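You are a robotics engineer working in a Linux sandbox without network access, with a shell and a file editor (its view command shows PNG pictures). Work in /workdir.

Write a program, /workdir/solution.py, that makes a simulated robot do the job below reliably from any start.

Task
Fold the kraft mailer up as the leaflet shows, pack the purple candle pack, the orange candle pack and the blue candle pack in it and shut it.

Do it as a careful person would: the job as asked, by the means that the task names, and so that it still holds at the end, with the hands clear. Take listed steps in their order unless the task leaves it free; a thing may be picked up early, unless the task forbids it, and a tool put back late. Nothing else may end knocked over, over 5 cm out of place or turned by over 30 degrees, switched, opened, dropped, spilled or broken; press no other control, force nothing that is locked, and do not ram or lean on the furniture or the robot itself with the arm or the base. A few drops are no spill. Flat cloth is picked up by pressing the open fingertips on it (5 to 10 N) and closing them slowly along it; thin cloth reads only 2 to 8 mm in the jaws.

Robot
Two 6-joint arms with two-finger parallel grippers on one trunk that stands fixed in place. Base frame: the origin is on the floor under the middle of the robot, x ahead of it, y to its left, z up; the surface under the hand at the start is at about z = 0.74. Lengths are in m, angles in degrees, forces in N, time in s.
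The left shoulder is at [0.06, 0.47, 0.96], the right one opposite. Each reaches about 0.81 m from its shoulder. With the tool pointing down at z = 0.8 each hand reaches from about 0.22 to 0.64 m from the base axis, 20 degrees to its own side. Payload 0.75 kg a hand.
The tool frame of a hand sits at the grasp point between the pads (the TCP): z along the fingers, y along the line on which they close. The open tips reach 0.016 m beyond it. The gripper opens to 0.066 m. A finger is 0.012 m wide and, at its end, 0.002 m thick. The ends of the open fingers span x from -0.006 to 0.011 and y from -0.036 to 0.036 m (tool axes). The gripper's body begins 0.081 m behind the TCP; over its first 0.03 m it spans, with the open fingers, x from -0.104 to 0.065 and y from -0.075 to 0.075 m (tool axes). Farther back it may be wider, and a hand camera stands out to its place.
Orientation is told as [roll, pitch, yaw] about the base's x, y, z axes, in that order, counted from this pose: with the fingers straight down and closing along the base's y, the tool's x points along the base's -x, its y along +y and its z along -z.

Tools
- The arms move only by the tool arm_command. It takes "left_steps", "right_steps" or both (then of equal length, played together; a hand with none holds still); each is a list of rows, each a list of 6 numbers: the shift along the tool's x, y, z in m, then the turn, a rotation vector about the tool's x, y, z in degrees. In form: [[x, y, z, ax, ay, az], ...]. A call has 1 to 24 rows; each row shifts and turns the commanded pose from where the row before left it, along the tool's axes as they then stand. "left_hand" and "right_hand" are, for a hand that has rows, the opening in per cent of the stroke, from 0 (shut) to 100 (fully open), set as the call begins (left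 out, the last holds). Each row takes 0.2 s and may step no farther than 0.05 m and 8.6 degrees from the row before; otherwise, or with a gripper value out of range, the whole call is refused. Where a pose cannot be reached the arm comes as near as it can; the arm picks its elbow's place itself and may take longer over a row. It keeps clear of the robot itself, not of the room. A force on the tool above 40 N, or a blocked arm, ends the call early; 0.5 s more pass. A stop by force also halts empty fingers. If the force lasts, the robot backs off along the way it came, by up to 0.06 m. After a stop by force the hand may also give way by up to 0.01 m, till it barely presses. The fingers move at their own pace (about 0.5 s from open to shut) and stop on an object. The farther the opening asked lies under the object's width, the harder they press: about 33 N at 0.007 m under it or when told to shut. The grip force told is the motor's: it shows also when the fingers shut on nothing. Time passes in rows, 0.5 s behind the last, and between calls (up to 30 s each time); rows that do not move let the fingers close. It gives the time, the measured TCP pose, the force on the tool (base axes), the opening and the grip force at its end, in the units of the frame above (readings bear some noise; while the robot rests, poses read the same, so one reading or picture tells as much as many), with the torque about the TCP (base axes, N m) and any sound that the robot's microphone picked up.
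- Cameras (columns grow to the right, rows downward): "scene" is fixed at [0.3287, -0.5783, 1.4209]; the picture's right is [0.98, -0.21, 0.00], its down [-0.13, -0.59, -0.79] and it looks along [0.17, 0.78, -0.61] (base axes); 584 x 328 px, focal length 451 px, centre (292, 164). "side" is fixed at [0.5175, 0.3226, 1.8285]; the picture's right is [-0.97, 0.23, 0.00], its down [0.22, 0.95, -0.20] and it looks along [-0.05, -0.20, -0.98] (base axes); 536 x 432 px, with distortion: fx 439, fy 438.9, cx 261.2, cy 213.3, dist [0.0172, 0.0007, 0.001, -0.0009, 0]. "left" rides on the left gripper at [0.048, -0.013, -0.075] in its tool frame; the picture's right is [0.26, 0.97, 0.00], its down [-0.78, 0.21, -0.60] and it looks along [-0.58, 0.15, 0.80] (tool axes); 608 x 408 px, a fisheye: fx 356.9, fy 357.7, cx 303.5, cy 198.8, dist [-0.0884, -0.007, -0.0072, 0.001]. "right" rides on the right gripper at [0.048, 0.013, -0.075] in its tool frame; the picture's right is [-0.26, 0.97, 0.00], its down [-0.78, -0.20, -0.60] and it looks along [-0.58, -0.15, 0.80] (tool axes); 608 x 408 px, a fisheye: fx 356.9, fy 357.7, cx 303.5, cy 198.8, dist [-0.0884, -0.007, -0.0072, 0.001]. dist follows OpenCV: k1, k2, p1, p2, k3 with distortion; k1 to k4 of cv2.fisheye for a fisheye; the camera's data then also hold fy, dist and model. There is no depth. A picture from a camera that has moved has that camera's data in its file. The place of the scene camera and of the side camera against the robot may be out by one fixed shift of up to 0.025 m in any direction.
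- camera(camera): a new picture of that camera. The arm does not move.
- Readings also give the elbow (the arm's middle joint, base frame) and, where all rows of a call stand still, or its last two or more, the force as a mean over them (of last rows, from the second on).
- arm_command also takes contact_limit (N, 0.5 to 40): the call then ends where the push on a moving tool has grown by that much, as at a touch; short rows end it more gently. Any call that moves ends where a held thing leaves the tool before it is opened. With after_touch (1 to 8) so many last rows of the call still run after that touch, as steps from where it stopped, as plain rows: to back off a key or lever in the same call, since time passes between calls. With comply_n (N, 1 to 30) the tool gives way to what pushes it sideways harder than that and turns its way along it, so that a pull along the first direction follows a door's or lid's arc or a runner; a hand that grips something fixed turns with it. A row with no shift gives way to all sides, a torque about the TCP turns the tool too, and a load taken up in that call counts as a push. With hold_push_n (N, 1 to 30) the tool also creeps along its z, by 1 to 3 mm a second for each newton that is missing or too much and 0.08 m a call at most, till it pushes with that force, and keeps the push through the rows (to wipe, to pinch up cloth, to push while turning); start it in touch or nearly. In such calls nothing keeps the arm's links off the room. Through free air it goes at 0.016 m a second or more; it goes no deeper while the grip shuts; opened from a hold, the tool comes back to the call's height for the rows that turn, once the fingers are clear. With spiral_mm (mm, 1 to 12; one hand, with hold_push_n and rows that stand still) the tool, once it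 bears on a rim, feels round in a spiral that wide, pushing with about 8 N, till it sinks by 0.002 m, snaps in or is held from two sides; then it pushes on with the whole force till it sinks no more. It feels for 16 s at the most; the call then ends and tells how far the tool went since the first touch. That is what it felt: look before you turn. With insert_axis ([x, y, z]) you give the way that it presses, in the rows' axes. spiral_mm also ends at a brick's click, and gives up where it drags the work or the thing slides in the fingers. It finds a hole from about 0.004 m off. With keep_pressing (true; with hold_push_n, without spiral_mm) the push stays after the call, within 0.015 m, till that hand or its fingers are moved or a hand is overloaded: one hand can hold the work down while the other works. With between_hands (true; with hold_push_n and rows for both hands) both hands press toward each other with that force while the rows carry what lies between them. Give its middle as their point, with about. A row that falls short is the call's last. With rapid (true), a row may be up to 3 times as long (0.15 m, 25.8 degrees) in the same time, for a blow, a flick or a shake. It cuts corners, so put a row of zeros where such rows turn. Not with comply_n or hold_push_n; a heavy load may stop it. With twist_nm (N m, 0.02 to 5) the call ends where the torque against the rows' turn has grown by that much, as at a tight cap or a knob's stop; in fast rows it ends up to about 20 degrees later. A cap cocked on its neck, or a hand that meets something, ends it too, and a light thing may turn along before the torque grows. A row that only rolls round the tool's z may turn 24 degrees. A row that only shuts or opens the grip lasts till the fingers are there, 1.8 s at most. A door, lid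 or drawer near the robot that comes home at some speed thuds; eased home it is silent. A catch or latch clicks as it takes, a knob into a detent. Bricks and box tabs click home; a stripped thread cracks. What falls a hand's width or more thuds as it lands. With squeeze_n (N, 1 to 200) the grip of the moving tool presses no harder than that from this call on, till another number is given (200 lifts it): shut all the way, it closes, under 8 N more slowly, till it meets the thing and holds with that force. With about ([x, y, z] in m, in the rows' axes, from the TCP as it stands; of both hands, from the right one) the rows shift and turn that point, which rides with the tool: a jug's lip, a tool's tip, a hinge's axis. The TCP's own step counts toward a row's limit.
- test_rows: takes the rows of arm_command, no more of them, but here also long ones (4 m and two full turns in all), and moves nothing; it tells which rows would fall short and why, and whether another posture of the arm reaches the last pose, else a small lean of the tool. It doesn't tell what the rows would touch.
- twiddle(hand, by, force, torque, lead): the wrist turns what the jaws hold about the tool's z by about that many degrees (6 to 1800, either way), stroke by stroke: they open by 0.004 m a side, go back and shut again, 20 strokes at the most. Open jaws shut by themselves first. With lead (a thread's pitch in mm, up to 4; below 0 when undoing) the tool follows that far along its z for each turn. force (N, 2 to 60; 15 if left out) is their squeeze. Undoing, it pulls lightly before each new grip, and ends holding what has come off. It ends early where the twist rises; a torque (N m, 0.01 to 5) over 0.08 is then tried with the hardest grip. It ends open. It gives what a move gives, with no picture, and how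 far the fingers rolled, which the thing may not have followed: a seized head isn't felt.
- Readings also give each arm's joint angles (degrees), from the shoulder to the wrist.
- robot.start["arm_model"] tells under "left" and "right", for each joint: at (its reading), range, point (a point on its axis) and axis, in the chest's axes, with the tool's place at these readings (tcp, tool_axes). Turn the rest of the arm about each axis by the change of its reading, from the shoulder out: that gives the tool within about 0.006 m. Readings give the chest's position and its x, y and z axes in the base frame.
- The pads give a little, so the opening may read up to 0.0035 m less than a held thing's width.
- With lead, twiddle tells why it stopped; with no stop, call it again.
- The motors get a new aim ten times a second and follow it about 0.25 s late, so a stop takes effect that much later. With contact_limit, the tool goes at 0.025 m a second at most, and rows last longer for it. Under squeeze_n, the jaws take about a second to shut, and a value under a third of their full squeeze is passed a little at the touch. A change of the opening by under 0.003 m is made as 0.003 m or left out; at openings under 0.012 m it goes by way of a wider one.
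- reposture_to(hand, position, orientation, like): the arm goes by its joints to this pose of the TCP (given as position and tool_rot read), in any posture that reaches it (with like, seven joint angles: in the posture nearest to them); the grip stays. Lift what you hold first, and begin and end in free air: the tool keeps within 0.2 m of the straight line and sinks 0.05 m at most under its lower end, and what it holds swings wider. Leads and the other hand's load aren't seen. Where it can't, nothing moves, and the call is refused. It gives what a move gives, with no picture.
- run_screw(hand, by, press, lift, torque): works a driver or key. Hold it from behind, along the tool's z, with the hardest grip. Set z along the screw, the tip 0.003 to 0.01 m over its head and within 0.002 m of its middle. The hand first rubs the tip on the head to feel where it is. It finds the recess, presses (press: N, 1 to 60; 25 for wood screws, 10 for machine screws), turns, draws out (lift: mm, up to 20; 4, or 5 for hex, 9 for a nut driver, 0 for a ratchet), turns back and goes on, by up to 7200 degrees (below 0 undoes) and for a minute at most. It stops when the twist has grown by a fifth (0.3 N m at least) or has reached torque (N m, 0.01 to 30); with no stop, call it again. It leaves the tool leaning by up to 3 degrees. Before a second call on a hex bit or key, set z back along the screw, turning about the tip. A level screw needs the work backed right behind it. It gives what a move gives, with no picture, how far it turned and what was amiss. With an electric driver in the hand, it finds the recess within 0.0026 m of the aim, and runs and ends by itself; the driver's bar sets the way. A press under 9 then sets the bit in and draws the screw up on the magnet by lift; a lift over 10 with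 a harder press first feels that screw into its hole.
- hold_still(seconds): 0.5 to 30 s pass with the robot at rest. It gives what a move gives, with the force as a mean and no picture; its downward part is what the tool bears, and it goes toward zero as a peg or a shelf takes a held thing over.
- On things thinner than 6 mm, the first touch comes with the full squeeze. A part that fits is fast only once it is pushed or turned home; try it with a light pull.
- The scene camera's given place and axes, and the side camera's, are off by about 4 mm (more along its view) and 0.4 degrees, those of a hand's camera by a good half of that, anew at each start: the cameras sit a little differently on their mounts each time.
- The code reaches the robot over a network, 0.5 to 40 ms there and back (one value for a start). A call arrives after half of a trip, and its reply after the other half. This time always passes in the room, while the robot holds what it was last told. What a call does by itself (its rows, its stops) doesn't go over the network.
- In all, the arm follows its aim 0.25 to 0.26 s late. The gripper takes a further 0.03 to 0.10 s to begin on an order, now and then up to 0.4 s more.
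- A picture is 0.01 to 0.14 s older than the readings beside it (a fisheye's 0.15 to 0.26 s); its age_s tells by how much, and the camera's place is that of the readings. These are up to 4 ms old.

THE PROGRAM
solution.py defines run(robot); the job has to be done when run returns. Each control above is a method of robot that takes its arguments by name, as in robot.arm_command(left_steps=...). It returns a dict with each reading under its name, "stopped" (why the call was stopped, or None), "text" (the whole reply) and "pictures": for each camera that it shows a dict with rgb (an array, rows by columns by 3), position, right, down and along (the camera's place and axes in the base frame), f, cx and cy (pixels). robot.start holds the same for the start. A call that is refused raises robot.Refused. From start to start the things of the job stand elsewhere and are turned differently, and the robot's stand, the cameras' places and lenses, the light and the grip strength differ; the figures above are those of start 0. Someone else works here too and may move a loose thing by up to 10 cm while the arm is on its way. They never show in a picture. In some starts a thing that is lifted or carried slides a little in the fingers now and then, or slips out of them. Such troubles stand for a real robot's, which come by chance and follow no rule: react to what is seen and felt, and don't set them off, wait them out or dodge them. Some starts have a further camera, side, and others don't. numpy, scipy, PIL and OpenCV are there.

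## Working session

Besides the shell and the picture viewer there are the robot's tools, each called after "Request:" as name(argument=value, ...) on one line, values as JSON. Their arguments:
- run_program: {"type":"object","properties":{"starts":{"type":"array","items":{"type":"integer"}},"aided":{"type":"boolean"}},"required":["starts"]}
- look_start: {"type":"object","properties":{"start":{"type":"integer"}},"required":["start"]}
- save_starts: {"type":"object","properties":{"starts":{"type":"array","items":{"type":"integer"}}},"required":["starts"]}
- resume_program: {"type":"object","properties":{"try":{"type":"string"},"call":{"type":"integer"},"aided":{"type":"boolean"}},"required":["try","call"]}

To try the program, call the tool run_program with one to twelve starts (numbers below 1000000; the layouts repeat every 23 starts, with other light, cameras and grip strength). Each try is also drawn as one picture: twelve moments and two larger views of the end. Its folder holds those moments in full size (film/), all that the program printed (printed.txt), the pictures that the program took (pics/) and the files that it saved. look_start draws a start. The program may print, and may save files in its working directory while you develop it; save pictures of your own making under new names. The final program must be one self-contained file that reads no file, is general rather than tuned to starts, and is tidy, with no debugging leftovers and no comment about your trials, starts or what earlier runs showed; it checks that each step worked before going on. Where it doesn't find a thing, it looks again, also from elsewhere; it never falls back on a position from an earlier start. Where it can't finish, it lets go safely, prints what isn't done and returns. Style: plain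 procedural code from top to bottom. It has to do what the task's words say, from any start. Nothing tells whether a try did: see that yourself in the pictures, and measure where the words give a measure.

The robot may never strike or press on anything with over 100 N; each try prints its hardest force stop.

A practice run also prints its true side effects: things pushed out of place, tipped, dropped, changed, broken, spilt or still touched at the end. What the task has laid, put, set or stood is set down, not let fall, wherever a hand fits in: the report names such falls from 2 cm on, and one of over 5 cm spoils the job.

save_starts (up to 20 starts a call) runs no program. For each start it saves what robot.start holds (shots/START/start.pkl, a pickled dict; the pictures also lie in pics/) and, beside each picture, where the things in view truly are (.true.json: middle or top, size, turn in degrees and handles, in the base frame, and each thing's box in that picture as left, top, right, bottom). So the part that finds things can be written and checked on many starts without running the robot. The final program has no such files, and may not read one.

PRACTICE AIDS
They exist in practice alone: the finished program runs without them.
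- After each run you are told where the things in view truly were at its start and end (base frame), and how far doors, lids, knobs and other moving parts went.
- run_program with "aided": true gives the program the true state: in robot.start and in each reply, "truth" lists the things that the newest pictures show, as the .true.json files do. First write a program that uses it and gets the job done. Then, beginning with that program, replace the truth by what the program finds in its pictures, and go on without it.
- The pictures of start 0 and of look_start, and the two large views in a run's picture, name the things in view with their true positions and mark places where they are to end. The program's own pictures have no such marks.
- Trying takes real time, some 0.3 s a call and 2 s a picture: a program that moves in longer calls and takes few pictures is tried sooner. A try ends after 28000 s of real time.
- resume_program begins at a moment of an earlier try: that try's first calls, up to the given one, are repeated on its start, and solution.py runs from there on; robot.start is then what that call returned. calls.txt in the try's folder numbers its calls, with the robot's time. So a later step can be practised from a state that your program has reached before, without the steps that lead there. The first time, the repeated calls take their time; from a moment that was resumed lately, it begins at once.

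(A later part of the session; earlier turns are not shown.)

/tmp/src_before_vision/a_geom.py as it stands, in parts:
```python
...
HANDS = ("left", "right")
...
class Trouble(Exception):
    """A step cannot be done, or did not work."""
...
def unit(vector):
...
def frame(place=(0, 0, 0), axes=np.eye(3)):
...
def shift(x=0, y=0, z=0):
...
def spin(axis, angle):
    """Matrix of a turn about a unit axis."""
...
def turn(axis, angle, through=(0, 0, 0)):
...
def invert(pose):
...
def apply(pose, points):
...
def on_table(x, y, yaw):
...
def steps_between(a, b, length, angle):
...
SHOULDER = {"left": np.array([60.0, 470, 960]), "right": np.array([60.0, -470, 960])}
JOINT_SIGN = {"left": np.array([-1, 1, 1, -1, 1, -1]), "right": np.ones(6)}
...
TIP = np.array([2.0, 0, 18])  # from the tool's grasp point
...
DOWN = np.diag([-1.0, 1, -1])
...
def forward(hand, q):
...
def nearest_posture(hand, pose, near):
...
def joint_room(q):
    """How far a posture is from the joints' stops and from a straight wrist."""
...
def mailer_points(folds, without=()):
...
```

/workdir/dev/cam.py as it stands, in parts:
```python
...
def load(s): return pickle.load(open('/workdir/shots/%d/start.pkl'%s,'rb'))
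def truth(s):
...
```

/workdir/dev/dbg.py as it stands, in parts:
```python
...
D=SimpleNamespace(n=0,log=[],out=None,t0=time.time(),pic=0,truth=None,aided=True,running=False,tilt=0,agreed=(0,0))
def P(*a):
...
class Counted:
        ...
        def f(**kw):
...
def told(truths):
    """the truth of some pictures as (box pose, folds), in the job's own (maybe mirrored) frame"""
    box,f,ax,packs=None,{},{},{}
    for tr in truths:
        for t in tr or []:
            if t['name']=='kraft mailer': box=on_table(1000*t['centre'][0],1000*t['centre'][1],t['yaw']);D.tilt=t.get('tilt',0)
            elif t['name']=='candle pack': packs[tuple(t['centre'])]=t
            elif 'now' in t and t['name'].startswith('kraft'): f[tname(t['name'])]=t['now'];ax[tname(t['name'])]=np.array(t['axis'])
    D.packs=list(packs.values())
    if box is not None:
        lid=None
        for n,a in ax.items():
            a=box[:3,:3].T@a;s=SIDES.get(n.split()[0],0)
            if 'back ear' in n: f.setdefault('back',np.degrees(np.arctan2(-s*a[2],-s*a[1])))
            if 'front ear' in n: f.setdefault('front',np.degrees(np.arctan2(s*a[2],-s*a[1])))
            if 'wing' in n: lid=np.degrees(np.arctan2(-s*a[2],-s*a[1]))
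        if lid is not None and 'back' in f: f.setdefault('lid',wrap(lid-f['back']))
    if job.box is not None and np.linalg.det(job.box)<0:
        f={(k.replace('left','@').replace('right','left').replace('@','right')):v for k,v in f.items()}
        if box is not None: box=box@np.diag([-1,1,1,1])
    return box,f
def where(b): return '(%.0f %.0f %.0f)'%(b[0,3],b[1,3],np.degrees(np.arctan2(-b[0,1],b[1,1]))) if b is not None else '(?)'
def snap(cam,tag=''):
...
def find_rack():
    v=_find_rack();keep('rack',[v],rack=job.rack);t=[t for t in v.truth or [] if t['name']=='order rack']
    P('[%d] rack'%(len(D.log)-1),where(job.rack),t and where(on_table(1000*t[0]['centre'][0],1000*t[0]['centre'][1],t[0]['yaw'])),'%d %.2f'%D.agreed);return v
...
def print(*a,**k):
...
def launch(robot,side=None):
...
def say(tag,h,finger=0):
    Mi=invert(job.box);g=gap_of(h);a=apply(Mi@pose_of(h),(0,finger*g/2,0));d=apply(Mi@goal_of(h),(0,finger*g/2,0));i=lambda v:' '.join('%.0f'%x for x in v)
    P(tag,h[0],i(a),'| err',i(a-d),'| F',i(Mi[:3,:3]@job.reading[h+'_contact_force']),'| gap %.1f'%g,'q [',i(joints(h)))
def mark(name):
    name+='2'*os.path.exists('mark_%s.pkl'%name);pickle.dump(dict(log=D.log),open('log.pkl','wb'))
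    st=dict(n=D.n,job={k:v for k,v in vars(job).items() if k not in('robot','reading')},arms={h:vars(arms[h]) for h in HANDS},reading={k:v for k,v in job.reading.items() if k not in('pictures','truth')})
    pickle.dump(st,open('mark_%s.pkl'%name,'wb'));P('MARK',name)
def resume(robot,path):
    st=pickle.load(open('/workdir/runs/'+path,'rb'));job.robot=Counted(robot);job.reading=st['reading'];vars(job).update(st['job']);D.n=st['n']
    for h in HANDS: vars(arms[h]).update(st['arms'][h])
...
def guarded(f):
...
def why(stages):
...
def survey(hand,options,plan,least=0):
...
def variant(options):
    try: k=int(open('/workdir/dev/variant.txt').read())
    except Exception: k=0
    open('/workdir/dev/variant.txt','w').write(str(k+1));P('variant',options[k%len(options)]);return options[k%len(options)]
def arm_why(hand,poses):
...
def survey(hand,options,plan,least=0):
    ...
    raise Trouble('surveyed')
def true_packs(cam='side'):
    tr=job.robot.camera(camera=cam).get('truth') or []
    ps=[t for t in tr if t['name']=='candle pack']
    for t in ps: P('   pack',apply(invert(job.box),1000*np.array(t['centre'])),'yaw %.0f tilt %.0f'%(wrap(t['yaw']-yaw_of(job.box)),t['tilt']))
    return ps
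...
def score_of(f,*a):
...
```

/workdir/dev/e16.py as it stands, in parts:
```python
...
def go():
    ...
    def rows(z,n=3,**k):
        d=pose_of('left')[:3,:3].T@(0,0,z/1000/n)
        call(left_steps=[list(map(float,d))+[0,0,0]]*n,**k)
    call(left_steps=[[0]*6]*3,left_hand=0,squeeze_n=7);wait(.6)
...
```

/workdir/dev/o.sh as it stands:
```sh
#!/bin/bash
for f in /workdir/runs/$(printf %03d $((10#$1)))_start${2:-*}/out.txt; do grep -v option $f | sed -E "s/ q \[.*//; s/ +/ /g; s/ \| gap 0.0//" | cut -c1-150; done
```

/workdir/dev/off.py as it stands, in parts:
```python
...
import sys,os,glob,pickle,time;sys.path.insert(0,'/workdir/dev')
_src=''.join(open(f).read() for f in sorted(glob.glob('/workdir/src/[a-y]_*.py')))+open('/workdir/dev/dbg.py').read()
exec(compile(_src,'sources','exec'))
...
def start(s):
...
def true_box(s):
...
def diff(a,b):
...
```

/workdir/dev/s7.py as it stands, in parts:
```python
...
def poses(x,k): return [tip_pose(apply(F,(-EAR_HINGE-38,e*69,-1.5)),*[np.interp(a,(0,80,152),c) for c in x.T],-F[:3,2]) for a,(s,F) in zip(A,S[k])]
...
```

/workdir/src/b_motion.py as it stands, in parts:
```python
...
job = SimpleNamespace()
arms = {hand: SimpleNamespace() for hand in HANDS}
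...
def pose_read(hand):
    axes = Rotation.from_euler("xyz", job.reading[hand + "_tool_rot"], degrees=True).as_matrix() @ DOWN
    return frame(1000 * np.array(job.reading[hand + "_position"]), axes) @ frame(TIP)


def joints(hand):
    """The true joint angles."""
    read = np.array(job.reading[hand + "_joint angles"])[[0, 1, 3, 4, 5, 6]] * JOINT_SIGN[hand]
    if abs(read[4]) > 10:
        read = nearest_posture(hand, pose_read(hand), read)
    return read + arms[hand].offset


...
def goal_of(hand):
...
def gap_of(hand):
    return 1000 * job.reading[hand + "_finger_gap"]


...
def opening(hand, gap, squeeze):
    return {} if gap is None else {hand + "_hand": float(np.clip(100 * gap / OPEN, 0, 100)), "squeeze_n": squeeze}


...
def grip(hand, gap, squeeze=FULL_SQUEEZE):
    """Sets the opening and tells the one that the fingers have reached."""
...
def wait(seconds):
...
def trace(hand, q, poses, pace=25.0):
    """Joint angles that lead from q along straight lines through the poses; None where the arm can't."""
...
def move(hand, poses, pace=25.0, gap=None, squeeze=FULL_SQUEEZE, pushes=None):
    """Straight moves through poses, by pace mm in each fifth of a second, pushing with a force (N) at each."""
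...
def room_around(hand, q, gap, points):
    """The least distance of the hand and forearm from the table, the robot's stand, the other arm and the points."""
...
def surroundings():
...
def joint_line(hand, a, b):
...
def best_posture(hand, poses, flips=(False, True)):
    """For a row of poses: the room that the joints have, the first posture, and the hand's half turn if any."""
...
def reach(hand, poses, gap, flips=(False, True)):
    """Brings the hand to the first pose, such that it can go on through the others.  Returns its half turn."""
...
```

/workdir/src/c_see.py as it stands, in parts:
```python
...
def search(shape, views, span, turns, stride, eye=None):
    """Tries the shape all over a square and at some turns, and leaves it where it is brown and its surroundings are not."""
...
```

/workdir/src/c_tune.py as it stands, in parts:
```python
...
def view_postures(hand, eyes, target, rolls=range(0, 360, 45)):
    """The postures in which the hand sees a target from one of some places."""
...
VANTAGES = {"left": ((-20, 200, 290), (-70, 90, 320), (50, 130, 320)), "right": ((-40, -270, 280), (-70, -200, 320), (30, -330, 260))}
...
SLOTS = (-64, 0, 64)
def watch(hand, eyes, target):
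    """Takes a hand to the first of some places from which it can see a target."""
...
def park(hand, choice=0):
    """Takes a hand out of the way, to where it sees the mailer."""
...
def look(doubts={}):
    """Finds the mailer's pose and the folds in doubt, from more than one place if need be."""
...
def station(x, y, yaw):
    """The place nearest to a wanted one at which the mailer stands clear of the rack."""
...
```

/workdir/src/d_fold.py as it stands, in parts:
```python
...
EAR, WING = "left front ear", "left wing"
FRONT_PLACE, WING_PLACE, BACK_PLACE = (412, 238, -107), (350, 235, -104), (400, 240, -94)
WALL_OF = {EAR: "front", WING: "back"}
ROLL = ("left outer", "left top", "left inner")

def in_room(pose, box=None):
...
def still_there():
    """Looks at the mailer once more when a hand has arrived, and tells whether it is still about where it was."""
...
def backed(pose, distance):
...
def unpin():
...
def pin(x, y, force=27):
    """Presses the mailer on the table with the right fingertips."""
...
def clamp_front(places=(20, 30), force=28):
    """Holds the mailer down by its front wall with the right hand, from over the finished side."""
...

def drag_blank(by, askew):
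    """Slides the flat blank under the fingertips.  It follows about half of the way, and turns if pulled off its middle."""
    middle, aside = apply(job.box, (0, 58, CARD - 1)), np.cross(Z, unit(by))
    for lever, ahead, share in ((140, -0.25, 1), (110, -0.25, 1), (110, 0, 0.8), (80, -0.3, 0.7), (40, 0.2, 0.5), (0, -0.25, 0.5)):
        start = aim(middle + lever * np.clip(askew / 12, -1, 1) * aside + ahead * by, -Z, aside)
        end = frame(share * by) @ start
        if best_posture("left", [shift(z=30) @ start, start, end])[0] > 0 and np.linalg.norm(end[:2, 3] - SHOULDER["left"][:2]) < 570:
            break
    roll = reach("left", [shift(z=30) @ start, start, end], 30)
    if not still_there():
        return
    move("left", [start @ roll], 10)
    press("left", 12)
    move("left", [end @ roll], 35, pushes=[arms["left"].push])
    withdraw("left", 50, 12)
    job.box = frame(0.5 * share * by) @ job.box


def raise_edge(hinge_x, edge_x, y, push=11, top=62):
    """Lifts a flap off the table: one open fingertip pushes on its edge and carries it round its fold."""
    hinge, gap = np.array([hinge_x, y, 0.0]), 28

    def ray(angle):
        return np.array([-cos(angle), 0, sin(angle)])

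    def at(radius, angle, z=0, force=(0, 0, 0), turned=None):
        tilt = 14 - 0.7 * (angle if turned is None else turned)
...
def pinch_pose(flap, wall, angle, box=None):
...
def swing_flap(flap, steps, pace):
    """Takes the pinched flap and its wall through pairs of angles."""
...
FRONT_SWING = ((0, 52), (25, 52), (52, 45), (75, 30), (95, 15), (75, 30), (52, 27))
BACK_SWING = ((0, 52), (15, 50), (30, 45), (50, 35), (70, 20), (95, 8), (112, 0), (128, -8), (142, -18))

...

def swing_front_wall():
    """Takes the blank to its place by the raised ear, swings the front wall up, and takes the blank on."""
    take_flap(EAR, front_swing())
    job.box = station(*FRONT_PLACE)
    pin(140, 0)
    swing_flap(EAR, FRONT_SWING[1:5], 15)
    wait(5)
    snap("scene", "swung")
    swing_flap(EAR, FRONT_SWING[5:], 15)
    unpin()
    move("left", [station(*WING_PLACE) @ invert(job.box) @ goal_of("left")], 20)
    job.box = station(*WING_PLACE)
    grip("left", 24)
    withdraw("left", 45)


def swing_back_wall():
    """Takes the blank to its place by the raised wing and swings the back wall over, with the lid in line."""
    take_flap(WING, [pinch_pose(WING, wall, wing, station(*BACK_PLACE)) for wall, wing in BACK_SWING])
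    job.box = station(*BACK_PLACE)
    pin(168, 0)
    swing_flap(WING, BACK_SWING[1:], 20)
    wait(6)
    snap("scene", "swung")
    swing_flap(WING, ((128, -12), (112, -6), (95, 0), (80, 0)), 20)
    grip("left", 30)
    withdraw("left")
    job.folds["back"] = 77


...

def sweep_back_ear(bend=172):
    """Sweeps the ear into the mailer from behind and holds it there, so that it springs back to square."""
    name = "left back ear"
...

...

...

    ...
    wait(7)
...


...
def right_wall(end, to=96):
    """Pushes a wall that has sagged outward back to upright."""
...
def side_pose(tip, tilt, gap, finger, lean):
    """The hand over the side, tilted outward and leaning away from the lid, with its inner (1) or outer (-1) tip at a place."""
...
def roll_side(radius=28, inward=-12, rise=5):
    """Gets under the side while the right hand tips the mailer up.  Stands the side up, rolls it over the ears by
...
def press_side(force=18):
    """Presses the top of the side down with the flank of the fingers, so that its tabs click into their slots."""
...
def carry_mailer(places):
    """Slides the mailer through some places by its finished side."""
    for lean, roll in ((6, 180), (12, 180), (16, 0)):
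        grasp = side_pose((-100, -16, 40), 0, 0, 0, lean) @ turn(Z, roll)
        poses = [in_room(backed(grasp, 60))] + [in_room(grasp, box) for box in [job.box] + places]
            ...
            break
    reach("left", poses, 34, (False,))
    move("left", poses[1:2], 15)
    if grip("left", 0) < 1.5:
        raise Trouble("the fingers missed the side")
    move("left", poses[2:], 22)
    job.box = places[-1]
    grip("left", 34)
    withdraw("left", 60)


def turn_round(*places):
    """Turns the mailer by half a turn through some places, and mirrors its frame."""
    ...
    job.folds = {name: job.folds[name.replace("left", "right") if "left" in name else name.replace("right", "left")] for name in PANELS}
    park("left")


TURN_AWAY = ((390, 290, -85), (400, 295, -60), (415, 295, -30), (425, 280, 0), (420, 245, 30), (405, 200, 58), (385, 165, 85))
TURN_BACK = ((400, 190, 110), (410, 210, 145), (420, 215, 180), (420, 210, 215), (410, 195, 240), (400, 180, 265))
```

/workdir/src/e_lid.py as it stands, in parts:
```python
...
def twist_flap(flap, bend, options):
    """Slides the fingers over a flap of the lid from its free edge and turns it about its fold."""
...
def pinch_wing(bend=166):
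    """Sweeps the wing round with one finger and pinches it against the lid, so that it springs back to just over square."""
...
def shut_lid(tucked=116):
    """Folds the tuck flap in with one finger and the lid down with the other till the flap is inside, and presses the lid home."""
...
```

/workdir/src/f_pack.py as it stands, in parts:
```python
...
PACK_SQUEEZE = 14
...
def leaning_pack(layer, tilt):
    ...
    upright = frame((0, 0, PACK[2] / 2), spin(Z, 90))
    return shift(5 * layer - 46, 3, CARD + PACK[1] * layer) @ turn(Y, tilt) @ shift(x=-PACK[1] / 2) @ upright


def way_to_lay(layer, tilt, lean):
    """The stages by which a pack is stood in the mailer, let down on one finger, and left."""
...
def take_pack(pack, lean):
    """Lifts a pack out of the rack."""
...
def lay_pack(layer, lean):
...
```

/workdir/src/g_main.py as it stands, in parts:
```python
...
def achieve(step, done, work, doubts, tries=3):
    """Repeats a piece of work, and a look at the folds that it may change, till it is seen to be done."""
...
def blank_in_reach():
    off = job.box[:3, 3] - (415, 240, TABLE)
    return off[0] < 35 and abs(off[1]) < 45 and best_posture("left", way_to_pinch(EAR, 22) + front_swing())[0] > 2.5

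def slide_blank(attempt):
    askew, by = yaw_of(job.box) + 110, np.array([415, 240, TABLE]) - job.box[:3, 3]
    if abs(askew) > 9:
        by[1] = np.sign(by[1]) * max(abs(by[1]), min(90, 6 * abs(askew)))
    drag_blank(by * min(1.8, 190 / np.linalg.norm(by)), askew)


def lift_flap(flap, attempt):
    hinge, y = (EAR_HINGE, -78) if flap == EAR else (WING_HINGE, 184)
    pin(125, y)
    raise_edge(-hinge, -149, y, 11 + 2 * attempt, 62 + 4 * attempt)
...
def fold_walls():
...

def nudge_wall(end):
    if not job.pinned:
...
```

View /workdir/m1.png

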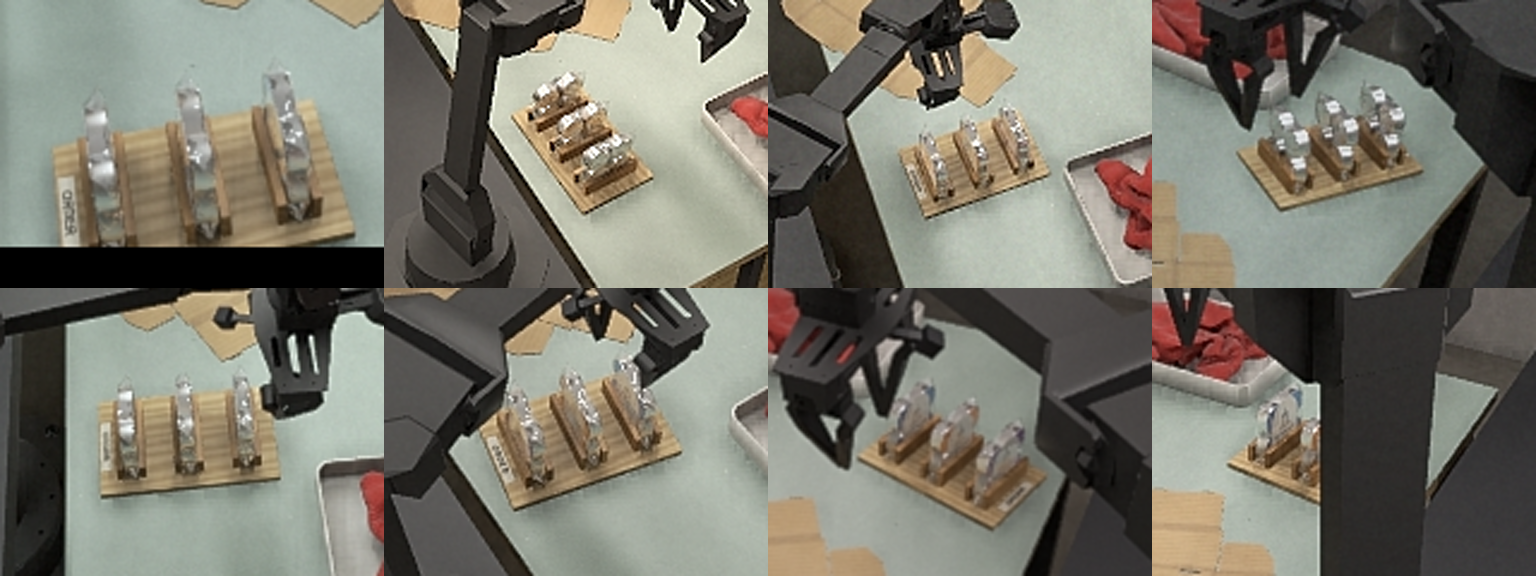

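```bash
cd /workdir; python3 - <<'E'
import re
def sub(f,a,b,n=1):
    s=open(f).read();assert s.count(a)>=1,(f,a);open(f,'w').write(s.replace(a,b,n))
d='src/d_fold.py';g='src/g_main.py'
sub(d,"(112, 0), (128, -8), (142, -18))","(112, 0), (128, -8), (144, -18), (160, -28))")
sub(d,"    wait(6)\n    snap(\"scene\", \"swung\")\n    swing_flap(WING, ((128, -12), (112, -6), (95, 0), (80, 0)), 20)","    wait(9)\n    snap(\"scene\", \"swung\")\n    swing_flap(WING, ((144, -22), (128, -14), (112, -4), (98, 10), (88, 10), (86, 0)), 20)")
sub(d,'    job.folds["back"] = 77\n','')
sub(d,'''    reach("left", poses, 34, (False,))
    move("left", poses[1:2], 15)
    if grip("left", 0) < 1.5:
        raise Trouble("the fingers missed the side")
    move("left", poses[2:], 22)''','''    reach("left", poses, 34, (False,))
    if not still_there():
        raise Trouble("the mailer has moved")
    move("left", [in_room(grasp)], 15)
    if grip("left", 0) < 4:
        raise Trouble("the fingers missed the side")
    say("carrying", "left")
    move("left", poses[2:], 22)''')
sub(d,'''PANELS}
    park("left")
''','''PANELS}
''')
sub(g,'''    if abs(askew) > 9:
        by[1] = np.sign(by[1]) * max(abs(by[1]), min(90, 6 * abs(askew)))
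''','''    if abs(askew) > 9:
        by[1] = np.sign(by[1]) * max(abs(by[1]), min(90, 6 * abs(askew)))
    turned = apply(job.box @ turn(Z, -np.clip(askew, -12, 12)), mailer_points(job.folds))
    while by[1] < 90 and (np.abs(apply(invert(job.rack), turned + by)[:, :2]) < (52, 92)).all(1).any():
        by[1] += 10
    if abs(askew) > 9 and -40 < by[1] < 40:
        by[1] = 80
''')
sub(g,'return off[0] < 35 and abs(off[1]) < 45 and','return off[0] < 35 and -45 < off[1] < 60 and')
s=open(g).read();s=s[:s.index('def nudge_wall')]+'''def hold_mailer():
    if job.pinned:
        return
    if job.folds["right inner"] > 70:
        clamp_front()
    else:
        pin(85, 0)


def nudge_wall(end):
    hold_mailer()
    right_wall(end)


def tuck_ear(end):
    hold_mailer()
    (sweep_back_ear if end == "back" else pinch_front_ear)()


def close_side(attempt):
    if not (job.pinned and arms["right"].clamping):
        unpin()
        clamp_front((50, 60, 40))
    roll_side()
    press_side()


def fold_side():
    for end in ("back", "front"):
        ear = f"left {end} ear"
        achieve(f"folding in a {end} ear", lambda: job.folds[ear] > 80, lambda attempt: tuck_ear(end), {end: (65, 100), ear: (-20, 120)})
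        achieve(f"righting the {end} wall", lambda: job.folds[end] > 84, lambda attempt: nudge_wall(end), {end: (65, 100), ear: (70, 120)})
    mark("ears")
    achieve("rolling a side over", lambda: job.folds["left inner"] > 75, close_side, dict.fromkeys(ROLL, (0, 100)), 1)
    mark("side")


def bend_wing(attempt):
    hold_mailer()
    if job.folds[WING] < 25:
        twist_flap(WING, 70, product((172,), (15, 25, 35), (1, -1)))
    pinch_wing(166 + 3 * attempt)


def fold_wing():
    achieve("folding a wing", lambda: job.folds[WING] > 88, bend_wing, {WING: (0, 120), "lid": (-15, 20)})
    mark("wing")


def bend_tuck(attempt):
    hold_mailer()
    twist_flap("tuck", 92 + 6 * attempt, product((-55, -10), (35, 45, 25), (1, -1)))


def turn_mailer(places):
    unpin()
    handed = np.linalg.det(job.box)
    achieve("turning the mailer round", lambda: np.linalg.det(job.box) * handed < 0, lambda attempt: turn_round(*places), {})
    mark("turned")


def place_mailer(place):
    achieve("placing the mailer", lambda: steps_between(job.box, place, 8, 4) < 1, lambda attempt: carry_mailer([place]), {})
    mark("placed")


def pack_mailer():
    for layer, slot in enumerate(SLOTS):
        find_rack()
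        take_pack(job.rack @ shift(0, slot, 47), 16)
        lay_pack(layer, 16)
        snap("right", "laid")
        true_packs("right")
    look()
    mark("packed")


def close_lid(attempt):
    unpin()
    park("right")
    shut_lid()


def do_job():
    calibrate()
    find_rack()
    mark("calibrated")
    look()
    fold_walls()
    fold_side()
    turn_mailer(TURN_AWAY)
    fold_side()
    fold_wing()
    turn_mailer(TURN_BACK)
    place_mailer(station(*PACK_PLACE))
    pack_mailer()
    fold_wing()
    achieve("folding the tuck flap", lambda: job.folds["tuck"] > 40, bend_tuck, {"tuck": (0, 70), "lid": (-15, 20)})
    mark("tuck")
    achieve("shutting the lid", lambda: job.folds["lid"] > 85, close_lid, {"lid": (0, 95), "tuck": (30, 100)}, 1)
'''
open(g,'w').write(s)
sub(d,"(400, 240, -94)\n","(400, 240, -94)\nPACK_PLACE = (392, 135, -88)\n")
sub('src/f_pack.py','shift(5 * layer - 46, 3,','shift(5 * layer - 46, 8,')
sub('dev/dbg.py',"def true_packs(cam='side'):\n","def true_packs(cam='side'):\n    if not D.aided: return\n")
sub('dev/dbg.py',"    name+='2'*os.path.exists('mark_%s.pkl'%name);","    while os.path.exists('mark_%s.pkl'%name): name+='2'\n    ")
sub('dev/dbg.py',"def resume(robot,path):\n    st=pickle.load(open('/workdir/runs/'+path,'rb'));job.robot","""def resume(robot,path=None):
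    import glob
    if path is None:
        for path in sorted(glob.glob('/workdir/runs/*/mark_*.pkl'))[::-1]:
            r=pickle.load(open(path,'rb'))['reading']
            if abs(r['clock']-robot.start['clock'])<8 and np.allclose(r['left_position']+r['right_position'],robot.start['left_position']+robot.start['right_position'],atol=4e-4): break
        else: raise Exception('no mark')
        path=path[14:]
    D.aided='truth' in robot.start;D.mark=path.split('mark_')[1][:-4]
    st=pickle.load(open('/workdir/runs/'+path,'rb'));job.robot""")
E
cat > dev/e32.py <<'E'

def run(robot):
    launch(robot);guarded(do_job)
E
cat > dev/dry.py <<'E'
"""dry run of the planning: dry.py START SEED"""
import sys,os,shutil;sys.path.insert(0,'/workdir/dev');import off;from off import *
s=int(sys.argv[1]);seed=int(sys.argv[2]) if len(sys.argv)>2 else 0;rng=np.random.default_rng(seed+100*s);N=float(seed>0)
d='/tmp/dry/%d_%d'%(s,seed);shutil.rmtree(d,ignore_errors=True);os.makedirs(d);os.chdir(d)
class Dry:
    Refused=KeyError
    def __init__(s,st): s.start=load(st);s.start.pop('truth',0)
    def reply(s,dt):
        r=dict(job.reading);r.pop('pictures',0);r['clock']=r['clock']+dt;r['stopped']=None;r['text']=''
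        for h in HANDS:
            q=arms[h].goal;p=forward(h,q)@frame(-TIP)
            r[h+'_position']=p[:3,3]/1000;r[h+'_tool_rot']=Rotation.from_matrix(p[:3,:3]@DOWN).as_euler('xyz',degrees=True);r[h+'_joint angles']=np.insert(q*JOINT_SIGN[h],2,0)
            r[h+'_contact_force']=-arms[h].push/.8
        return r
    def arm_command(s,**k):
        n=len(k.get('left_steps') or k.get('right_steps'));r=s.reply(.5+.2*n)
        for h in HANDS:
            if h+'_hand' in k: r[h+'_finger_gap']=max(.016 if k.get('squeeze_n')==PACK_SQUEEZE else .005,k[h+'_hand']*.00066)
            for row in k.get(h+'_steps',[]): assert np.linalg.norm(row[:3])<=.05 and np.linalg.norm(row[3:])<=8.6,row
        return r
    def reposture_to(s,hand,like,**k): return s.reply(3)
    def hold_still(s,seconds): return s.reply(seconds)
def calibrate(): job.box=true_box(s);park('left');park('right')
def locate_rack(views,pose,span):
    t=truth(s)['order rack'];return SimpleNamespace(pose=on_table(1000*t['centre'][0],1000*t['centre'][1],t['yaw']))
TYPICAL={'swing_front_wall':{'front':51,EAR:27},'swing_back_wall':{'back':85,WING:-2},'raise_edge':{},'sweep_back_ear':{}}
def locate_mailer(views,doubts):
    if doubts or D.moved:
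        job.box=job.box@frame((*rng.normal(0,2.5*N,2),0),spin(Z,rng.normal(0,N)));D.moved=False
    for k in doubts: job.folds[k]+=rng.normal(0,1.5*N)
    return True
D.moved=False
def after(name,f):
    g=getattr(off,name)
    def w(*a,**k):
        t0=time.time();r=g(*a,**k);f(*a);D.moved=True;P(name,where(job.box),'%.0fs'%(time.time()-t0));return r
    setattr(off,name,w)
def dragged(by,askew): job.box=turn(Z,-np.clip(askew,-12,12)*min(1,np.linalg.norm(by)/170),apply(job.box,(0,20,0)))@job.box
after('drag_blank',dragged)
after('swing_front_wall',lambda:job.folds.update({'front':51,EAR:27}))
after('swing_back_wall',lambda:job.folds.update({'back':85,WING:-2}))
for n in 'pin clamp_front raise_edge crease_wall sweep_back_ear pinch_front_ear right_wall roll_side press_side carry_mailer twist_flap pinch_wing take_pack lay_pack shut_lid'.split(): after(n,lambda *a:0)
_best=best_option
def best_option(hand,options,plan,least):
    options=list(options);D.seen=[]
    try:
        r=_best(hand,options,plan,least);P('   room',*['%s:%.0f/%.0f'%x for x in D.seen if np.isfinite(x[2])][-1:]);return r
    except Trouble:
        try: survey(hand,options,plan)
        except Trouble: pass
        raise Exception('no room')
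off.best_option=best_option;off.note_option=lambda o,a,b:D.seen.append((o,a,b));off.say=lambda *a:0
off.calibrate=calibrate;off.locate_rack=locate_rack;off.locate_mailer=locate_mailer;off.take_views=lambda n:[0];off.agreement=lambda *a:(99,1);off.find_rack=off._find_rack
for extra in sys.argv[3:]: exec(extra,vars(off))
launch(Dry(s));guarded(off.do_job);print(open(d+'/out.txt').read())
E
(time python3 dev/dry.py 14 0 > /tmp/dry14.txt 2>&1) 2>&1 | grep real & (time python3 dev/dry.py 3 0 > /tmp/dry3.txt 2>&1) 2>&1 | grep real; wait; cut -c1-170 /tmp/dry14.txt | tail -70
```

```text
real	0m21.032s
real	0m31.677s
Trouble with raising the back wall: the left arm cannot reach.
Trouble with raising the back wall: the left arm cannot reach.
Trouble with raising the back wall: the left arm cannot reach.
#0 t0 cameras ['scene', 'right', 'left']
#8 t23 MARK calibrated
#16 t39 drag_blank (418 256 -64) 1s
#27 t65 drag_blank (414 331 -74) 1s
#37 t84 drag_blank (414 279 -81) 1s
#47 t106 drag_blank (415 354 -92) 1s
#57 t126 drag_blank (415 292 -104) 1s
#61 t135    room (51, -100):8/9
#65 t147 pin (415 292 -104) 1s
#77 t169 raise_edge (415 292 -104) 1s
#89 t194    room (44, -100):8/16
#93 t203 pin (412 238 -107) 0s
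#101 t222 swing_front_wall (350 235 -104) 1s
#105 t233 MARK front
#105 t233    room (44, -113):8/9
#109 t241 pin (350 235 -104) 0s
#123 t266 raise_edge (350 235 -104) 1s
#128 t278 PRINT Trouble with raising the back wall: the left arm cannot reach.
#130 t284    room (44, -113):8/9
#134 t293 pin (350 235 -104) 0s
#146 t315 raise_edge (350 235 -104) 0s
#151 t327 PRINT Trouble with raising the back wall: the left arm cannot reach.
#153 t333    room (44, -113):8/9
#157 t342 pin (350 235 -104) 0s
#169 t364 raise_edge (350 235 -104) 0s
#174 t377 PRINT Trouble with raising the back wall: the left arm cannot reach.
#176 t383 FAILED Trouble('raising the back wall did not work') achieve:1786 < fold_walls:1844 < do_job:1939 < guarded:2059
#176 t383 real 20
```

```bash
cd /workdir; cut -c1-170 /tmp/dry3.txt | tail -75
```

```text
Trouble with turning the mailer round: the left arm cannot reach.
Trouble with turning the mailer round: the left arm cannot reach.
Trouble with turning the mailer round: the left arm cannot reach.
#0 t0 cameras ['scene', 'right', 'left', 'side']
#8 t20 MARK calibrated
#16 t37 drag_blank (384 133 -63) 1s
#26 t57 drag_blank (409 228 -75) 1s
#36 t76 drag_blank (414 313 -86) 1s
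#46 t96 drag_blank (415 261 -98) 1s
#56 t115 drag_blank (416 218 -107) 1s
#60 t125    room (44, -100):8/15
#64 t134 pin (416 218 -107) 0s
#76 t156 raise_edge (416 218 -107) 1s
#88 t180    room (44, -100):8/16
#92 t189 pin (412 238 -107) 0s
#100 t208 swing_front_wall (350 235 -104) 1s
#104 t219 MARK front
#104 t219    room (44, -113):8/9
#108 t227 pin (350 235 -104) 0s
#122 t251 raise_edge (350 235 -104) 1s
#132 t276    room (44, -100):8/19
#136 t285 pin (400 240 -94) 0s
#142 t309 swing_back_wall (400 240 -94) 1s
#144 t315 MARK back
#145 t316    room (44, -113):8/10
#149 t324 pin (400 240 -94) 0s
#149 t324    room (24, 24, -110, 270):7/8
#157 t352 crease_wall (400 240 -94) 1s
#160 t361 MARK walls
#160 t361    room (50, 204):-1/25
#166 t383 sweep_back_ear (400 240 -94) 3s
#168 t388    room (-80, 58, 146, 270):-2/8
#174 t402 right_wall (400 240 -94) 1s
#176 t410    room (20, 225, 1):7/9
#183 t425 pinch_front_ear (400 240 -94) 2s
#185 t430 MARK ears
#186 t432    room (50, 50):8/8
#192 t444 clamp_front (400 240 -94) 0s
#192 t444    room (-22, 18, 0):-3/6
#217 t492 roll_side (400 240 -94) 2s
#217 t492    room (-8, 50, 200):8/45
#225 t506 press_side (400 240 -94) 1s
#227 t513 MARK side
#230 t517 PRINT Trouble with turning the mailer round: the left arm cannot reach.
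#234 t528 PRINT Trouble with turning the mailer round: the left arm cannot reach.
#236 t534 PRINT Trouble with turning the mailer round: the left arm cannot reach.
#238 t540 FAILED Trouble('turning the mailer round did not work') achieve:1786 < turn_mailer:1908 < do_job:1941 < guarded:2059
#238 t540 real 31
```

```bash
cd /workdir; cat > /tmp/t1.py <<'E'
import sys;sys.path.insert(0,'/workdir/dev')
import off;from off import *
st=pickle.load(open('/tmp/dry/3_0/mark_side.pkl','rb'));job.reading=st['reading'];vars(job).update(st['job'])
for h in HANDS: vars(arms[h]).update(st['arms'][h])
places=[on_table(*p) for p in TURN_AWAY]
for parked in (0,1):
  if parked: arms['right'].goal=view_postures('right',[job.box[:3,3]+VANTAGES['right'][0]],job.box[:3,3])[0]
  else: arms['right'].goal=trace('right',arms['right'].goal,[backed(shift(z=12)@goal_of('right'),60)])[-1]
  for lean, roll in ((6, 180), (12, 180), (16, 0)):
    grasp = side_pose((-100, -16, 40), 0, 0, 0, lean) @ turn(Z, roll)
    poses = [in_room(backed(grasp, 60))] + [in_room(grasp, box) for box in [job.box] + places]
    print(parked,lean,roll,arm_why('left',poses))
E
python3 /tmp/t1.py; grep -n "turn_round" dev/e2[0-9].py | cut -c1-220
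```

```text
0 6 180 -24 other@7 / -47 q6=-222@8
0 12 180 -27 other@6 / -45 q6=-220@8
0 16 0 -44 q6=-219@8 / -24 other@8
1 6 180 -19 other@8 / -47 q6=-222@8
1 12 180 -16 other@8 / -45 q6=-220@8
1 16 0 -44 q6=-219@8 / -16 q4=-191@8
dev/e23.py:7:    turn_round();choose=survey;print({k:round(v) for k,v in job.folds.items()})
```

```bash
cd /workdir; cat > dev/ed.py <<'E'
def sub(f,a,b,n=1):
    f={'a':'src/a_geom.py','b':'src/b_motion.py','s':'src/c_see.py','t':'src/c_tune.py','d':'src/d_fold.py','e':'src/e_lid.py','f':'src/f_pack.py','g':'src/g_main.py','D':'dev/dbg.py'}.get(f,f)
    f='/workdir/'+f;s=open(f).read();assert s.count(a)>=1,(f,a);open(f,'w').write(s.replace(a,b,n))
def redef(f,name,text):
    """replaces a top-level function"""
    import re
    f='/workdir/'+{'a':'src/a_geom.py','b':'src/b_motion.py','s':'src/c_see.py','t':'src/c_tune.py','d':'src/d_fold.py','e':'src/e_lid.py','f':'src/f_pack.py','g':'src/g_main.py','D':'dev/dbg.py'}.get(f,f)
    s=open(f).read();m=re.search(r'^def %s\(.*?(?=\n\n\n|\n\Z|\Z)'%name,s,re.S|re.M);assert m,name
    open(f,'w').write(s[:m.start()]+text.strip('\n')+s[m.end():])
E
python3 - <<'E'
import sys;sys.path.insert(0,'/workdir/dev')
from ed import *
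sub('d','''by its finished side."""
''','''by its finished side."""
    watch("right", [places[-1][:3, 3] + (x, -370, 280) for x in (-40, 20)], places[-1][:3, 3])
''')
E
python3 dev/dry.py 3 0 2>&1 | cut -c1-170 | sed -n '/MARK side/,$p' & python3 dev/dry.py 14 0 "BACK_PLACE=(368,245,-96)" 2>&1 | cut -c1-170 | sed -n '/MARK front/,$p' > /tmp/dry14.txt; wait; cat /tmp/dry14.txt
```

```text
#227 t513 MARK side
#242 t543 carry_mailer (385 165 85) 1s
#246 t553 MARK turned
#246 t553    room (30, 38):8/2
#252 t566 clamp_front (385 165 85) 1s
#252 t566    room (50, 204):-2/15
#259 t589 sweep_back_ear (385 165 85) 3s
#261 t595    room (-80, 52, 146, 270):-1/7
#269 t608 right_wall (385 165 85) 1s
#271 t616    room (20, 225, -1):7/11
#278 t634 pinch_front_ear (385 165 85) 2s
#280 t640 MARK ears2
#280 t640    room (-14, 12, 180):-4/6
#307 t688 roll_side (385 165 85) 2s
#307 t688    room (-16, 44, 200):8/35
#315 t701 press_side (385 165 85) 1s
#317 t708 MARK side2
#317 t708    room (172, 25, 1):8/11
#327 t732 twist_flap (385 165 85) 1s
#327 t732    room (15, 1):8/42
#335 t749 pinch_wing (385 165 85) 0s
#337 t754 MARK wing
#351 t789 carry_mailer (400 180 -95) 1s
#356 t803 MARK turned2
#366 t827 carry_mailer (392 135 -88) 1s
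#370 t837 MARK placed
#380 t859 take_pack (392 135 -88) 0s
#380 t859    room (0, 28, 16):7/1
#391 t881 lay_pack (392 135 -88) 1s
#401 t906 take_pack (392 135 -88) 0s
#401 t906    room (1, 28, 16):4/5
#412 t927 lay_pack (392 135 -88) 1s
#422 t953 take_pack (392 135 -88) 0s
#422 t953    room (2, 28, 16):2/8
#433 t974 lay_pack (392 135 -88) 1s
#435 t979 MARK packed
#435 t979    room (30, 50):-3/22
#441 t992 clamp_front (392 135 -88) 1s
#441 t992    room (172, 15, -1):8/22
#451 t1016 twist_flap (392 135 -88) 1s
#451 t1016    room (15, 1):8/34
#461 t1036 pinch_wing (392 135 -88) 1s
#463 t1041 MARK wing2
#463 t1041    room (-10, 35, -1):3/1
#473 t1068 twist_flap (392 135 -88) 2s
#475 t1075 MARK tuck
#480 t1085    room (-30, 25, -1):8/8
#500 t1115 shut_lid (392 135 -88) 2s
#502 t1120 real 60

#105 t233 MARK front
#105 t233    room (44, -113):8/9
#109 t241 pin (350 235 -104) 0s
#123 t266 raise_edge (350 235 -104) 1s
#133 t290    room (44, -100):8/21
#137 t299 pin (368 245 -96) 0s
#143 t323 swing_back_wall (368 245 -96) 1s
#145 t329 MARK back
#146 t330    room (44, -100):8/18
#150 t338 pin (368 245 -96) 0s
#150 t338    room (24, 24, -125, 270):6/1
#158 t366 crease_wall (368 245 -96) 2s
#160 t373 MARK walls
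#160 t373    room (50, 204):-1/21
#166 t394 sweep_back_ear (368 245 -96) 3s
#168 t400    room (-80, 58, 136, 270):2/7
#168 t400 PRINT Trouble with righting the back wall: the left arm finds no free way.
#174 t414    room (51, -100):8/9
#178 t423 pin (368 245 -96) 1s
#178 t423    room (-80, 58, 136, 270):2/7
#178 t423 PRINT Trouble with righting the back wall: the left arm finds no free way.
#184 t438    room (51, -100):8/9
#188 t447 pin (368 245 -96) 1s
#188 t447    room (-80, 58, 136, 270):2/7
#188 t447 PRINT Trouble with righting the back wall: the left arm finds no free way.
#194 t462 FAILED Trouble('righting the back wall did not work') achieve:1787 < fold_side:1883 < do_job:1941 < guarded:2060
#194 t462 real 31
```

```bash
cd /workdir; python3 - <<'E'
import sys;sys.path.insert(0,'/workdir/dev')
from ed import *
redef('b','way_points','''
def way_points(hand, q):
    """Postures from which to leave or reach q: itself, then ever farther up and back."""
    pose = forward(hand, q)
    home = unit((SHOULDER[hand] - pose[:3, 3]) * (1, 1, 0))
    found = [nearest_posture(hand, frame(distance * direction) @ pose, q)
             for distance in (50, 100, 160, 230) for direction in (Z, -pose[:3, 2], unit(Z + home))]
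    found += [q - (0, lift, 0, 0, 0, 0) for lift in (10, 20, 35)]
    return [q] + [higher for higher in found if higher is not None and joint_room(higher) > 0 and np.abs(higher - q).max() < 100]
''')
redef('b','find_way','''
def find_way(hand, target, gap):
    """Postures by which the arm gets to the target without touching anything."""
    start, points, dice = arms[hand].goal, surroundings(), np.random.default_rng(0)
    ends = [room_around(hand, q, gap, points) for q in (start, target)]

    def free(a, b, wanted):
        wanted = min([wanted] + [room - 2 for room, end in zip(ends, (start, target)) if a is end or b is end])
        line = joint_line(hand, a, b)
        return all(room_around(hand, line[i], gap, points) > wanted for i in np.argsort(np.abs(np.linspace(-1, 1, len(line)))))

    for margin in (25, 12, 5):
        outs = [q for q in way_points(hand, start) if q is start or free(start, q, margin)]
        ins = [q for q in way_points(hand, target) if q is target or free(q, target, margin)]
        pairs = sorted(product(outs, ins), key=lambda pair: np.abs(np.diff([start, *pair, target], axis=0))[:, :3].sum())
        detours = [(a, (a + b) / 2 + dice.normal((0, -15, 0, 0, 0, 0), (20, 15, 20, 40, 25, 40)), b) for a, b in pairs * (1 + 150 // len(pairs))]
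        for way in pairs + detours:
            if joint_room(way[1]) > 0 and all(free(a, b, margin) for a, b in zip(way, way[1:])):
                return [q for q in way if q is not start and q is not target] + [target]
    raise Trouble(f"the {hand} arm finds no free way")
''')
E
cat > /tmp/t1.py <<'E'
import sys;sys.path.insert(0,'/workdir/dev')
import off;from off import *
st=pickle.load(open('/tmp/dry/3_0/mark_back.pkl','rb'));job.reading=st['reading'];vars(job).update(st['job']);off.note_option=lambda *a:0
for h in HANDS: vars(arms[h]).update(st['arms'][h])
home={h:arms[h].goal for h in HANDS};F=dict(job.folds);job.pinned=False
for place in list(product((355,370,385,400,415),(240,255),(-88,-94,-100))):
    job.box=on_table(*place);out=[]
    def t(name,folds,f,*a):
        job.folds={**F,**folds};r=score_of(f,*a);out.append('%s %.0f'%(name,r[0]))
        if r[3]=='right': arms['right'].goal=r[2]
    for h in HANDS: arms[h].goal=home[h]
    out.append('swing %.0f'%best_posture('left',[pinch_pose(WING,w,a) for w,a in BACK_SWING])[0])
    t('pin',{},pin,140,0);t('creaseF',{},crease_wall,"front", 50, product((24,), (24,), (-110, -125, -90), (270,)))
    W={'front':88,EAR:-5}
    t('sweep',W,sweep_back_ear);W={**W,'left back ear':90}
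    t('rightB',{**W,'back':77},right_wall,'back');t('pinch',W,pinch_front_ear);W={**W,EAR:92}
    t('rightF',{**W,'front':80},right_wall,'front');t('clamp',W,clamp_front,(50,60,40));t('roll',W,roll_side)
    print(place,*out,flush=True)
E
time python3 /tmp/t1.py
```

```text
(355, 240, -88) swing 18 pin 8 creaseF 1 sweep -1 rightB 2 pinch 6 rightF 8 clamp 8 roll -2
(355, 240, -94) swing 17 pin 8 creaseF -99 sweep -1 rightB 2 pinch 6 rightF 8 clamp 8 roll -2
(355, 240, -100) swing 14 pin 8 creaseF -99 sweep -1 rightB 2 pinch 6 rightF 8 clamp 8 roll -2
(355, 255, -88) swing 19 pin 8 creaseF 1 sweep -1 rightB 2 pinch 6 rightF 8 clamp 8 roll -2
(355, 255, -94) swing 18 pin 8 creaseF -99 sweep -1 rightB 2 pinch 6 rightF 8 clamp 8 roll -2
(355, 255, -100) swing 14 pin 8 creaseF -99 sweep -1 rightB 2 pinch 6 rightF 8 clamp 8 roll -2
(370, 240, -88) swing 16 pin 8 creaseF 1 sweep -1 rightB 2 pinch 6 rightF 8 clamp 8 roll -2
(370, 240, -94) swing 15 pin 8 creaseF 1 sweep -1 rightB 2 pinch 6 rightF 8 clamp 8 roll -2
(370, 240, -100) swing 10 pin 8 creaseF 1 sweep -1 rightB 2 pinch 6 rightF 8 clamp 8 roll -2
(370, 255, -88) swing 17 pin 8 creaseF 1 sweep -1 rightB 2 pinch 6 rightF 8 clamp 8 roll -2
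(370, 255, -94) swing 15 pin 8 creaseF 1 sweep -1 rightB 2 pinch 6 rightF 8 clamp 8 roll -2
(370, 255, -100) swing 10 pin 8 creaseF 1 sweep -1 rightB 2 pinch 6 rightF 8 clamp 8 roll -2
(385, 240, -88) swing 14 pin 8 creaseF 1 sweep -1 rightB 2 pinch 6 rightF 8 clamp 8 roll -2
(385, 240, -94) swing 12 pin 8 creaseF 1 sweep -1 rightB 2 pinch 6 rightF 8 clamp 8 roll -2
(385, 240, -100) swing 6 pin 8 creaseF 1 sweep -1 rightB -1 pinch 7 rightF 8 clamp 8 roll -2
(385, 255, -88) swing 15 pin 8 creaseF 1 sweep -1 rightB 2 pinch 6 rightF 8 clamp 8 roll -2
(385, 255, -94) swing 12 pin 8 creaseF 1 sweep -1 rightB 2 pinch 6 rightF 8 clamp 8 roll -2
(385, 255, -100) swing 6 pin 8 creaseF 1 sweep -1 rightB -1 pinch 7 rightF 8 clamp 8 roll -2
(400, 240, -88) swing 12 pin 8 creaseF 7 sweep -1 rightB 2 pinch 6 rightF 8 clamp 8 roll -2
(400, 240, -94) swing 8 pin 8 creaseF 7 sweep -1 rightB -1 pinch 7 rightF 8 clamp 8 roll -2
(400, 240, -100) swing -inf pin 8 creaseF 1 sweep -1 rightB -1 pinch 7 rightF 8 clamp 8 roll -2
(400, 255, -88) swing 13 pin 8 creaseF 7 sweep -1 rightB 2 pinch 6 rightF 8 clamp 7 roll -2
(400, 255, -94) swing 8 pin 8 creaseF 1 sweep -1 rightB -1 pinch 7 rightF 8 clamp 8 roll -2
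(400, 255, -100) swing -inf pin 8 creaseF 1 sweep -1 rightB -1 pinch 7 rightF 8 clamp 8 roll -2
(415, 240, -88) swing 10 pin 8 creaseF 7 sweep -1 rightB 2 pinch 7 rightF 8 clamp 8 roll -2
(415, 240, -94) swing 3 pin 8 creaseF 7 sweep -1 rightB -1 pinch 7 rightF 8 clamp 8 roll -2
(415, 240, -100) swing -inf pin 8 creaseF 7 sweep -1 rightB -3 pinch 7 rightF 8 clamp 8 roll -2
(415, 255, -88) swing 11 pin 8 creaseF 7 sweep -1 rightB 2 pinch 7 rightF 8 clamp 5 roll -2
(415, 255, -94) swing 3 pin 8 creaseF 7 sweep -1 rightB -1 pinch 7 rightF 8 clamp 7 roll -2
(415, 255, -100) swing -inf pin 8 creaseF 7 sweep -1 rightB -3 pinch 7 rightF 8 clamp 8 roll -2
real	6m11.659s
user	5m11.791s
sys	0m57.866s
```

```bash
cd /workdir; export OMP_NUM_THREADS=1 OPENBLAS_NUM_THREADS=1; cat > /tmp/t1.py <<'E'
import sys;sys.path.insert(0,'/workdir/dev')
import off;from off import *
st=pickle.load(open('/tmp/dry/3_0/mark_placed.pkl','rb'));job.reading=st['reading'];vars(job).update(st['job']);off.note_option=lambda *a:0
for h in HANDS: vars(arms[h]).update(st['arms'][h])
home={h:arms[h].goal for h in HANDS};F=dict(job.folds);job.pinned=False
if sys.argv[1]=='lay':
  for s in range(23):
    t=truth(s)['order rack'];c=apply(on_table(1000*t['centre'][0],1000*t['centre'][1],t['yaw']),list(product((-60,60),(-100,100),(0,))));print(s,c[c[:,1].argmax()][:2].round(),end='; ')
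  print()
  for place in product((370,390,410),(100,125,150),(-75,-88,-100)):
    job.box=on_table(*place);out=[]
    for layer in (0,2):
      for tilt in (36,28):
        out.append(arm_why('right',[in_room(a.pose) for a in way_to_lay(layer,tilt,16)]).split(' / '))
    print(place,*[max(o,key=lambda x:float(x.split()[0]) if x!='far0' else -999) for o in out],sep=' | ')
  for layer in (0,1,2): print([why(way_to_lay(layer,tilt,16)) for tilt in (36,28)])
else:
  for place in product((370,390,410),(135,165,195),(-80,-92)):
    job.box=on_table(*place);out=[]
    def t(name,folds,f,*a):
        job.folds={**F,**folds};r=score_of(f,*a);out.append('%s %.0f'%(name,r[0]))
        if r[3]=='right': arms['right'].goal=r[2]
    for h in HANDS: arms[h].goal=home[h]
    t('shut',{'tuck':48,WING:96},shut_lid);t('clamp',{},clamp_front,(50,60))
    t('twist',{WING:0},twist_flap,WING,70,product((172,),(15,25,35),(1,-1)));t('pinch',{WING:32},pinch_wing);t('tuck',{WING:96},twist_flap,'tuck',92,product((-55,-10),(35,45,25),(1,-1)))
    print(place,*out,flush=True)
E
python3 /tmp/t1.py lay > /tmp/lay.txt 2>&1 & time python3 /tmp/t1.py shut; wait; cat /tmp/lay.txt
```

```text
(370, 135, -80) shut 8 clamp 2 twist 8 pinch 8 tuck -3
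(370, 135, -92) shut 8 clamp 2 twist 8 pinch 8 tuck 3
(370, 165, -80) shut 8 clamp 2 twist 8 pinch 8 tuck -3
(370, 165, -92) shut 8 clamp 2 twist 8 pinch 8 tuck 3
(370, 195, -80) shut 8 clamp 2 twist 8 pinch 8 tuck -3
(370, 195, -92) shut 8 clamp 2 twist 8 pinch 8 tuck 3
(390, 135, -80) shut 8 clamp 2 twist 8 pinch 8 tuck -3
(390, 135, -92) shut 7 clamp 2 twist 8 pinch 8 tuck 3
(390, 165, -80) shut 8 clamp 2 twist 8 pinch 8 tuck -3
(390, 165, -92) shut 7 clamp 2 twist 8 pinch 8 tuck 3
(390, 195, -80) shut 8 clamp 2 twist 8 pinch 8 tuck -3
(390, 195, -92) shut 7 clamp 2 twist 8 pinch 8 tuck 3
(410, 135, -80) shut 8 clamp 2 twist 8 pinch 8 tuck -3
(410, 135, -92) shut 7 clamp 2 twist 8 pinch 8 tuck 3
(410, 165, -80) shut 8 clamp 2 twist 8 pinch 8 tuck -3
(410, 165, -92) shut 7 clamp 2 twist 8 pinch 8 tuck 3
(410, 195, -80) shut 8 clamp 2 twist 8 pinch 8 tuck 2
(410, 195, -92) shut 7 clamp 2 twist 8 pinch 8 tuck 3
0 [467. -28.]; 1 [ 334. -114.]; 2 [ 281. -251.]; 3 [ 380. -226.]; 4 [449. -28.]; 5 [275.  -2.]; Traceback (most recent call last):
  File "/tmp/t1.py", line 8, in <module>
    t=truth(s)['order rack'];c=apply(on_table(1000*t['centre'][0],1000*t['centre'][1],t['yaw']),list(product((-60,60),(-100,100),(0,))));print(s,c[c[:,1].argmax()][:2].round(),end='; ')
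      ~~~~~~~~^^^^^^^^^^^^^^
KeyError: 'order rack'
real	1m56.837s
user	1m39.070s
sys	0m17.234s
```

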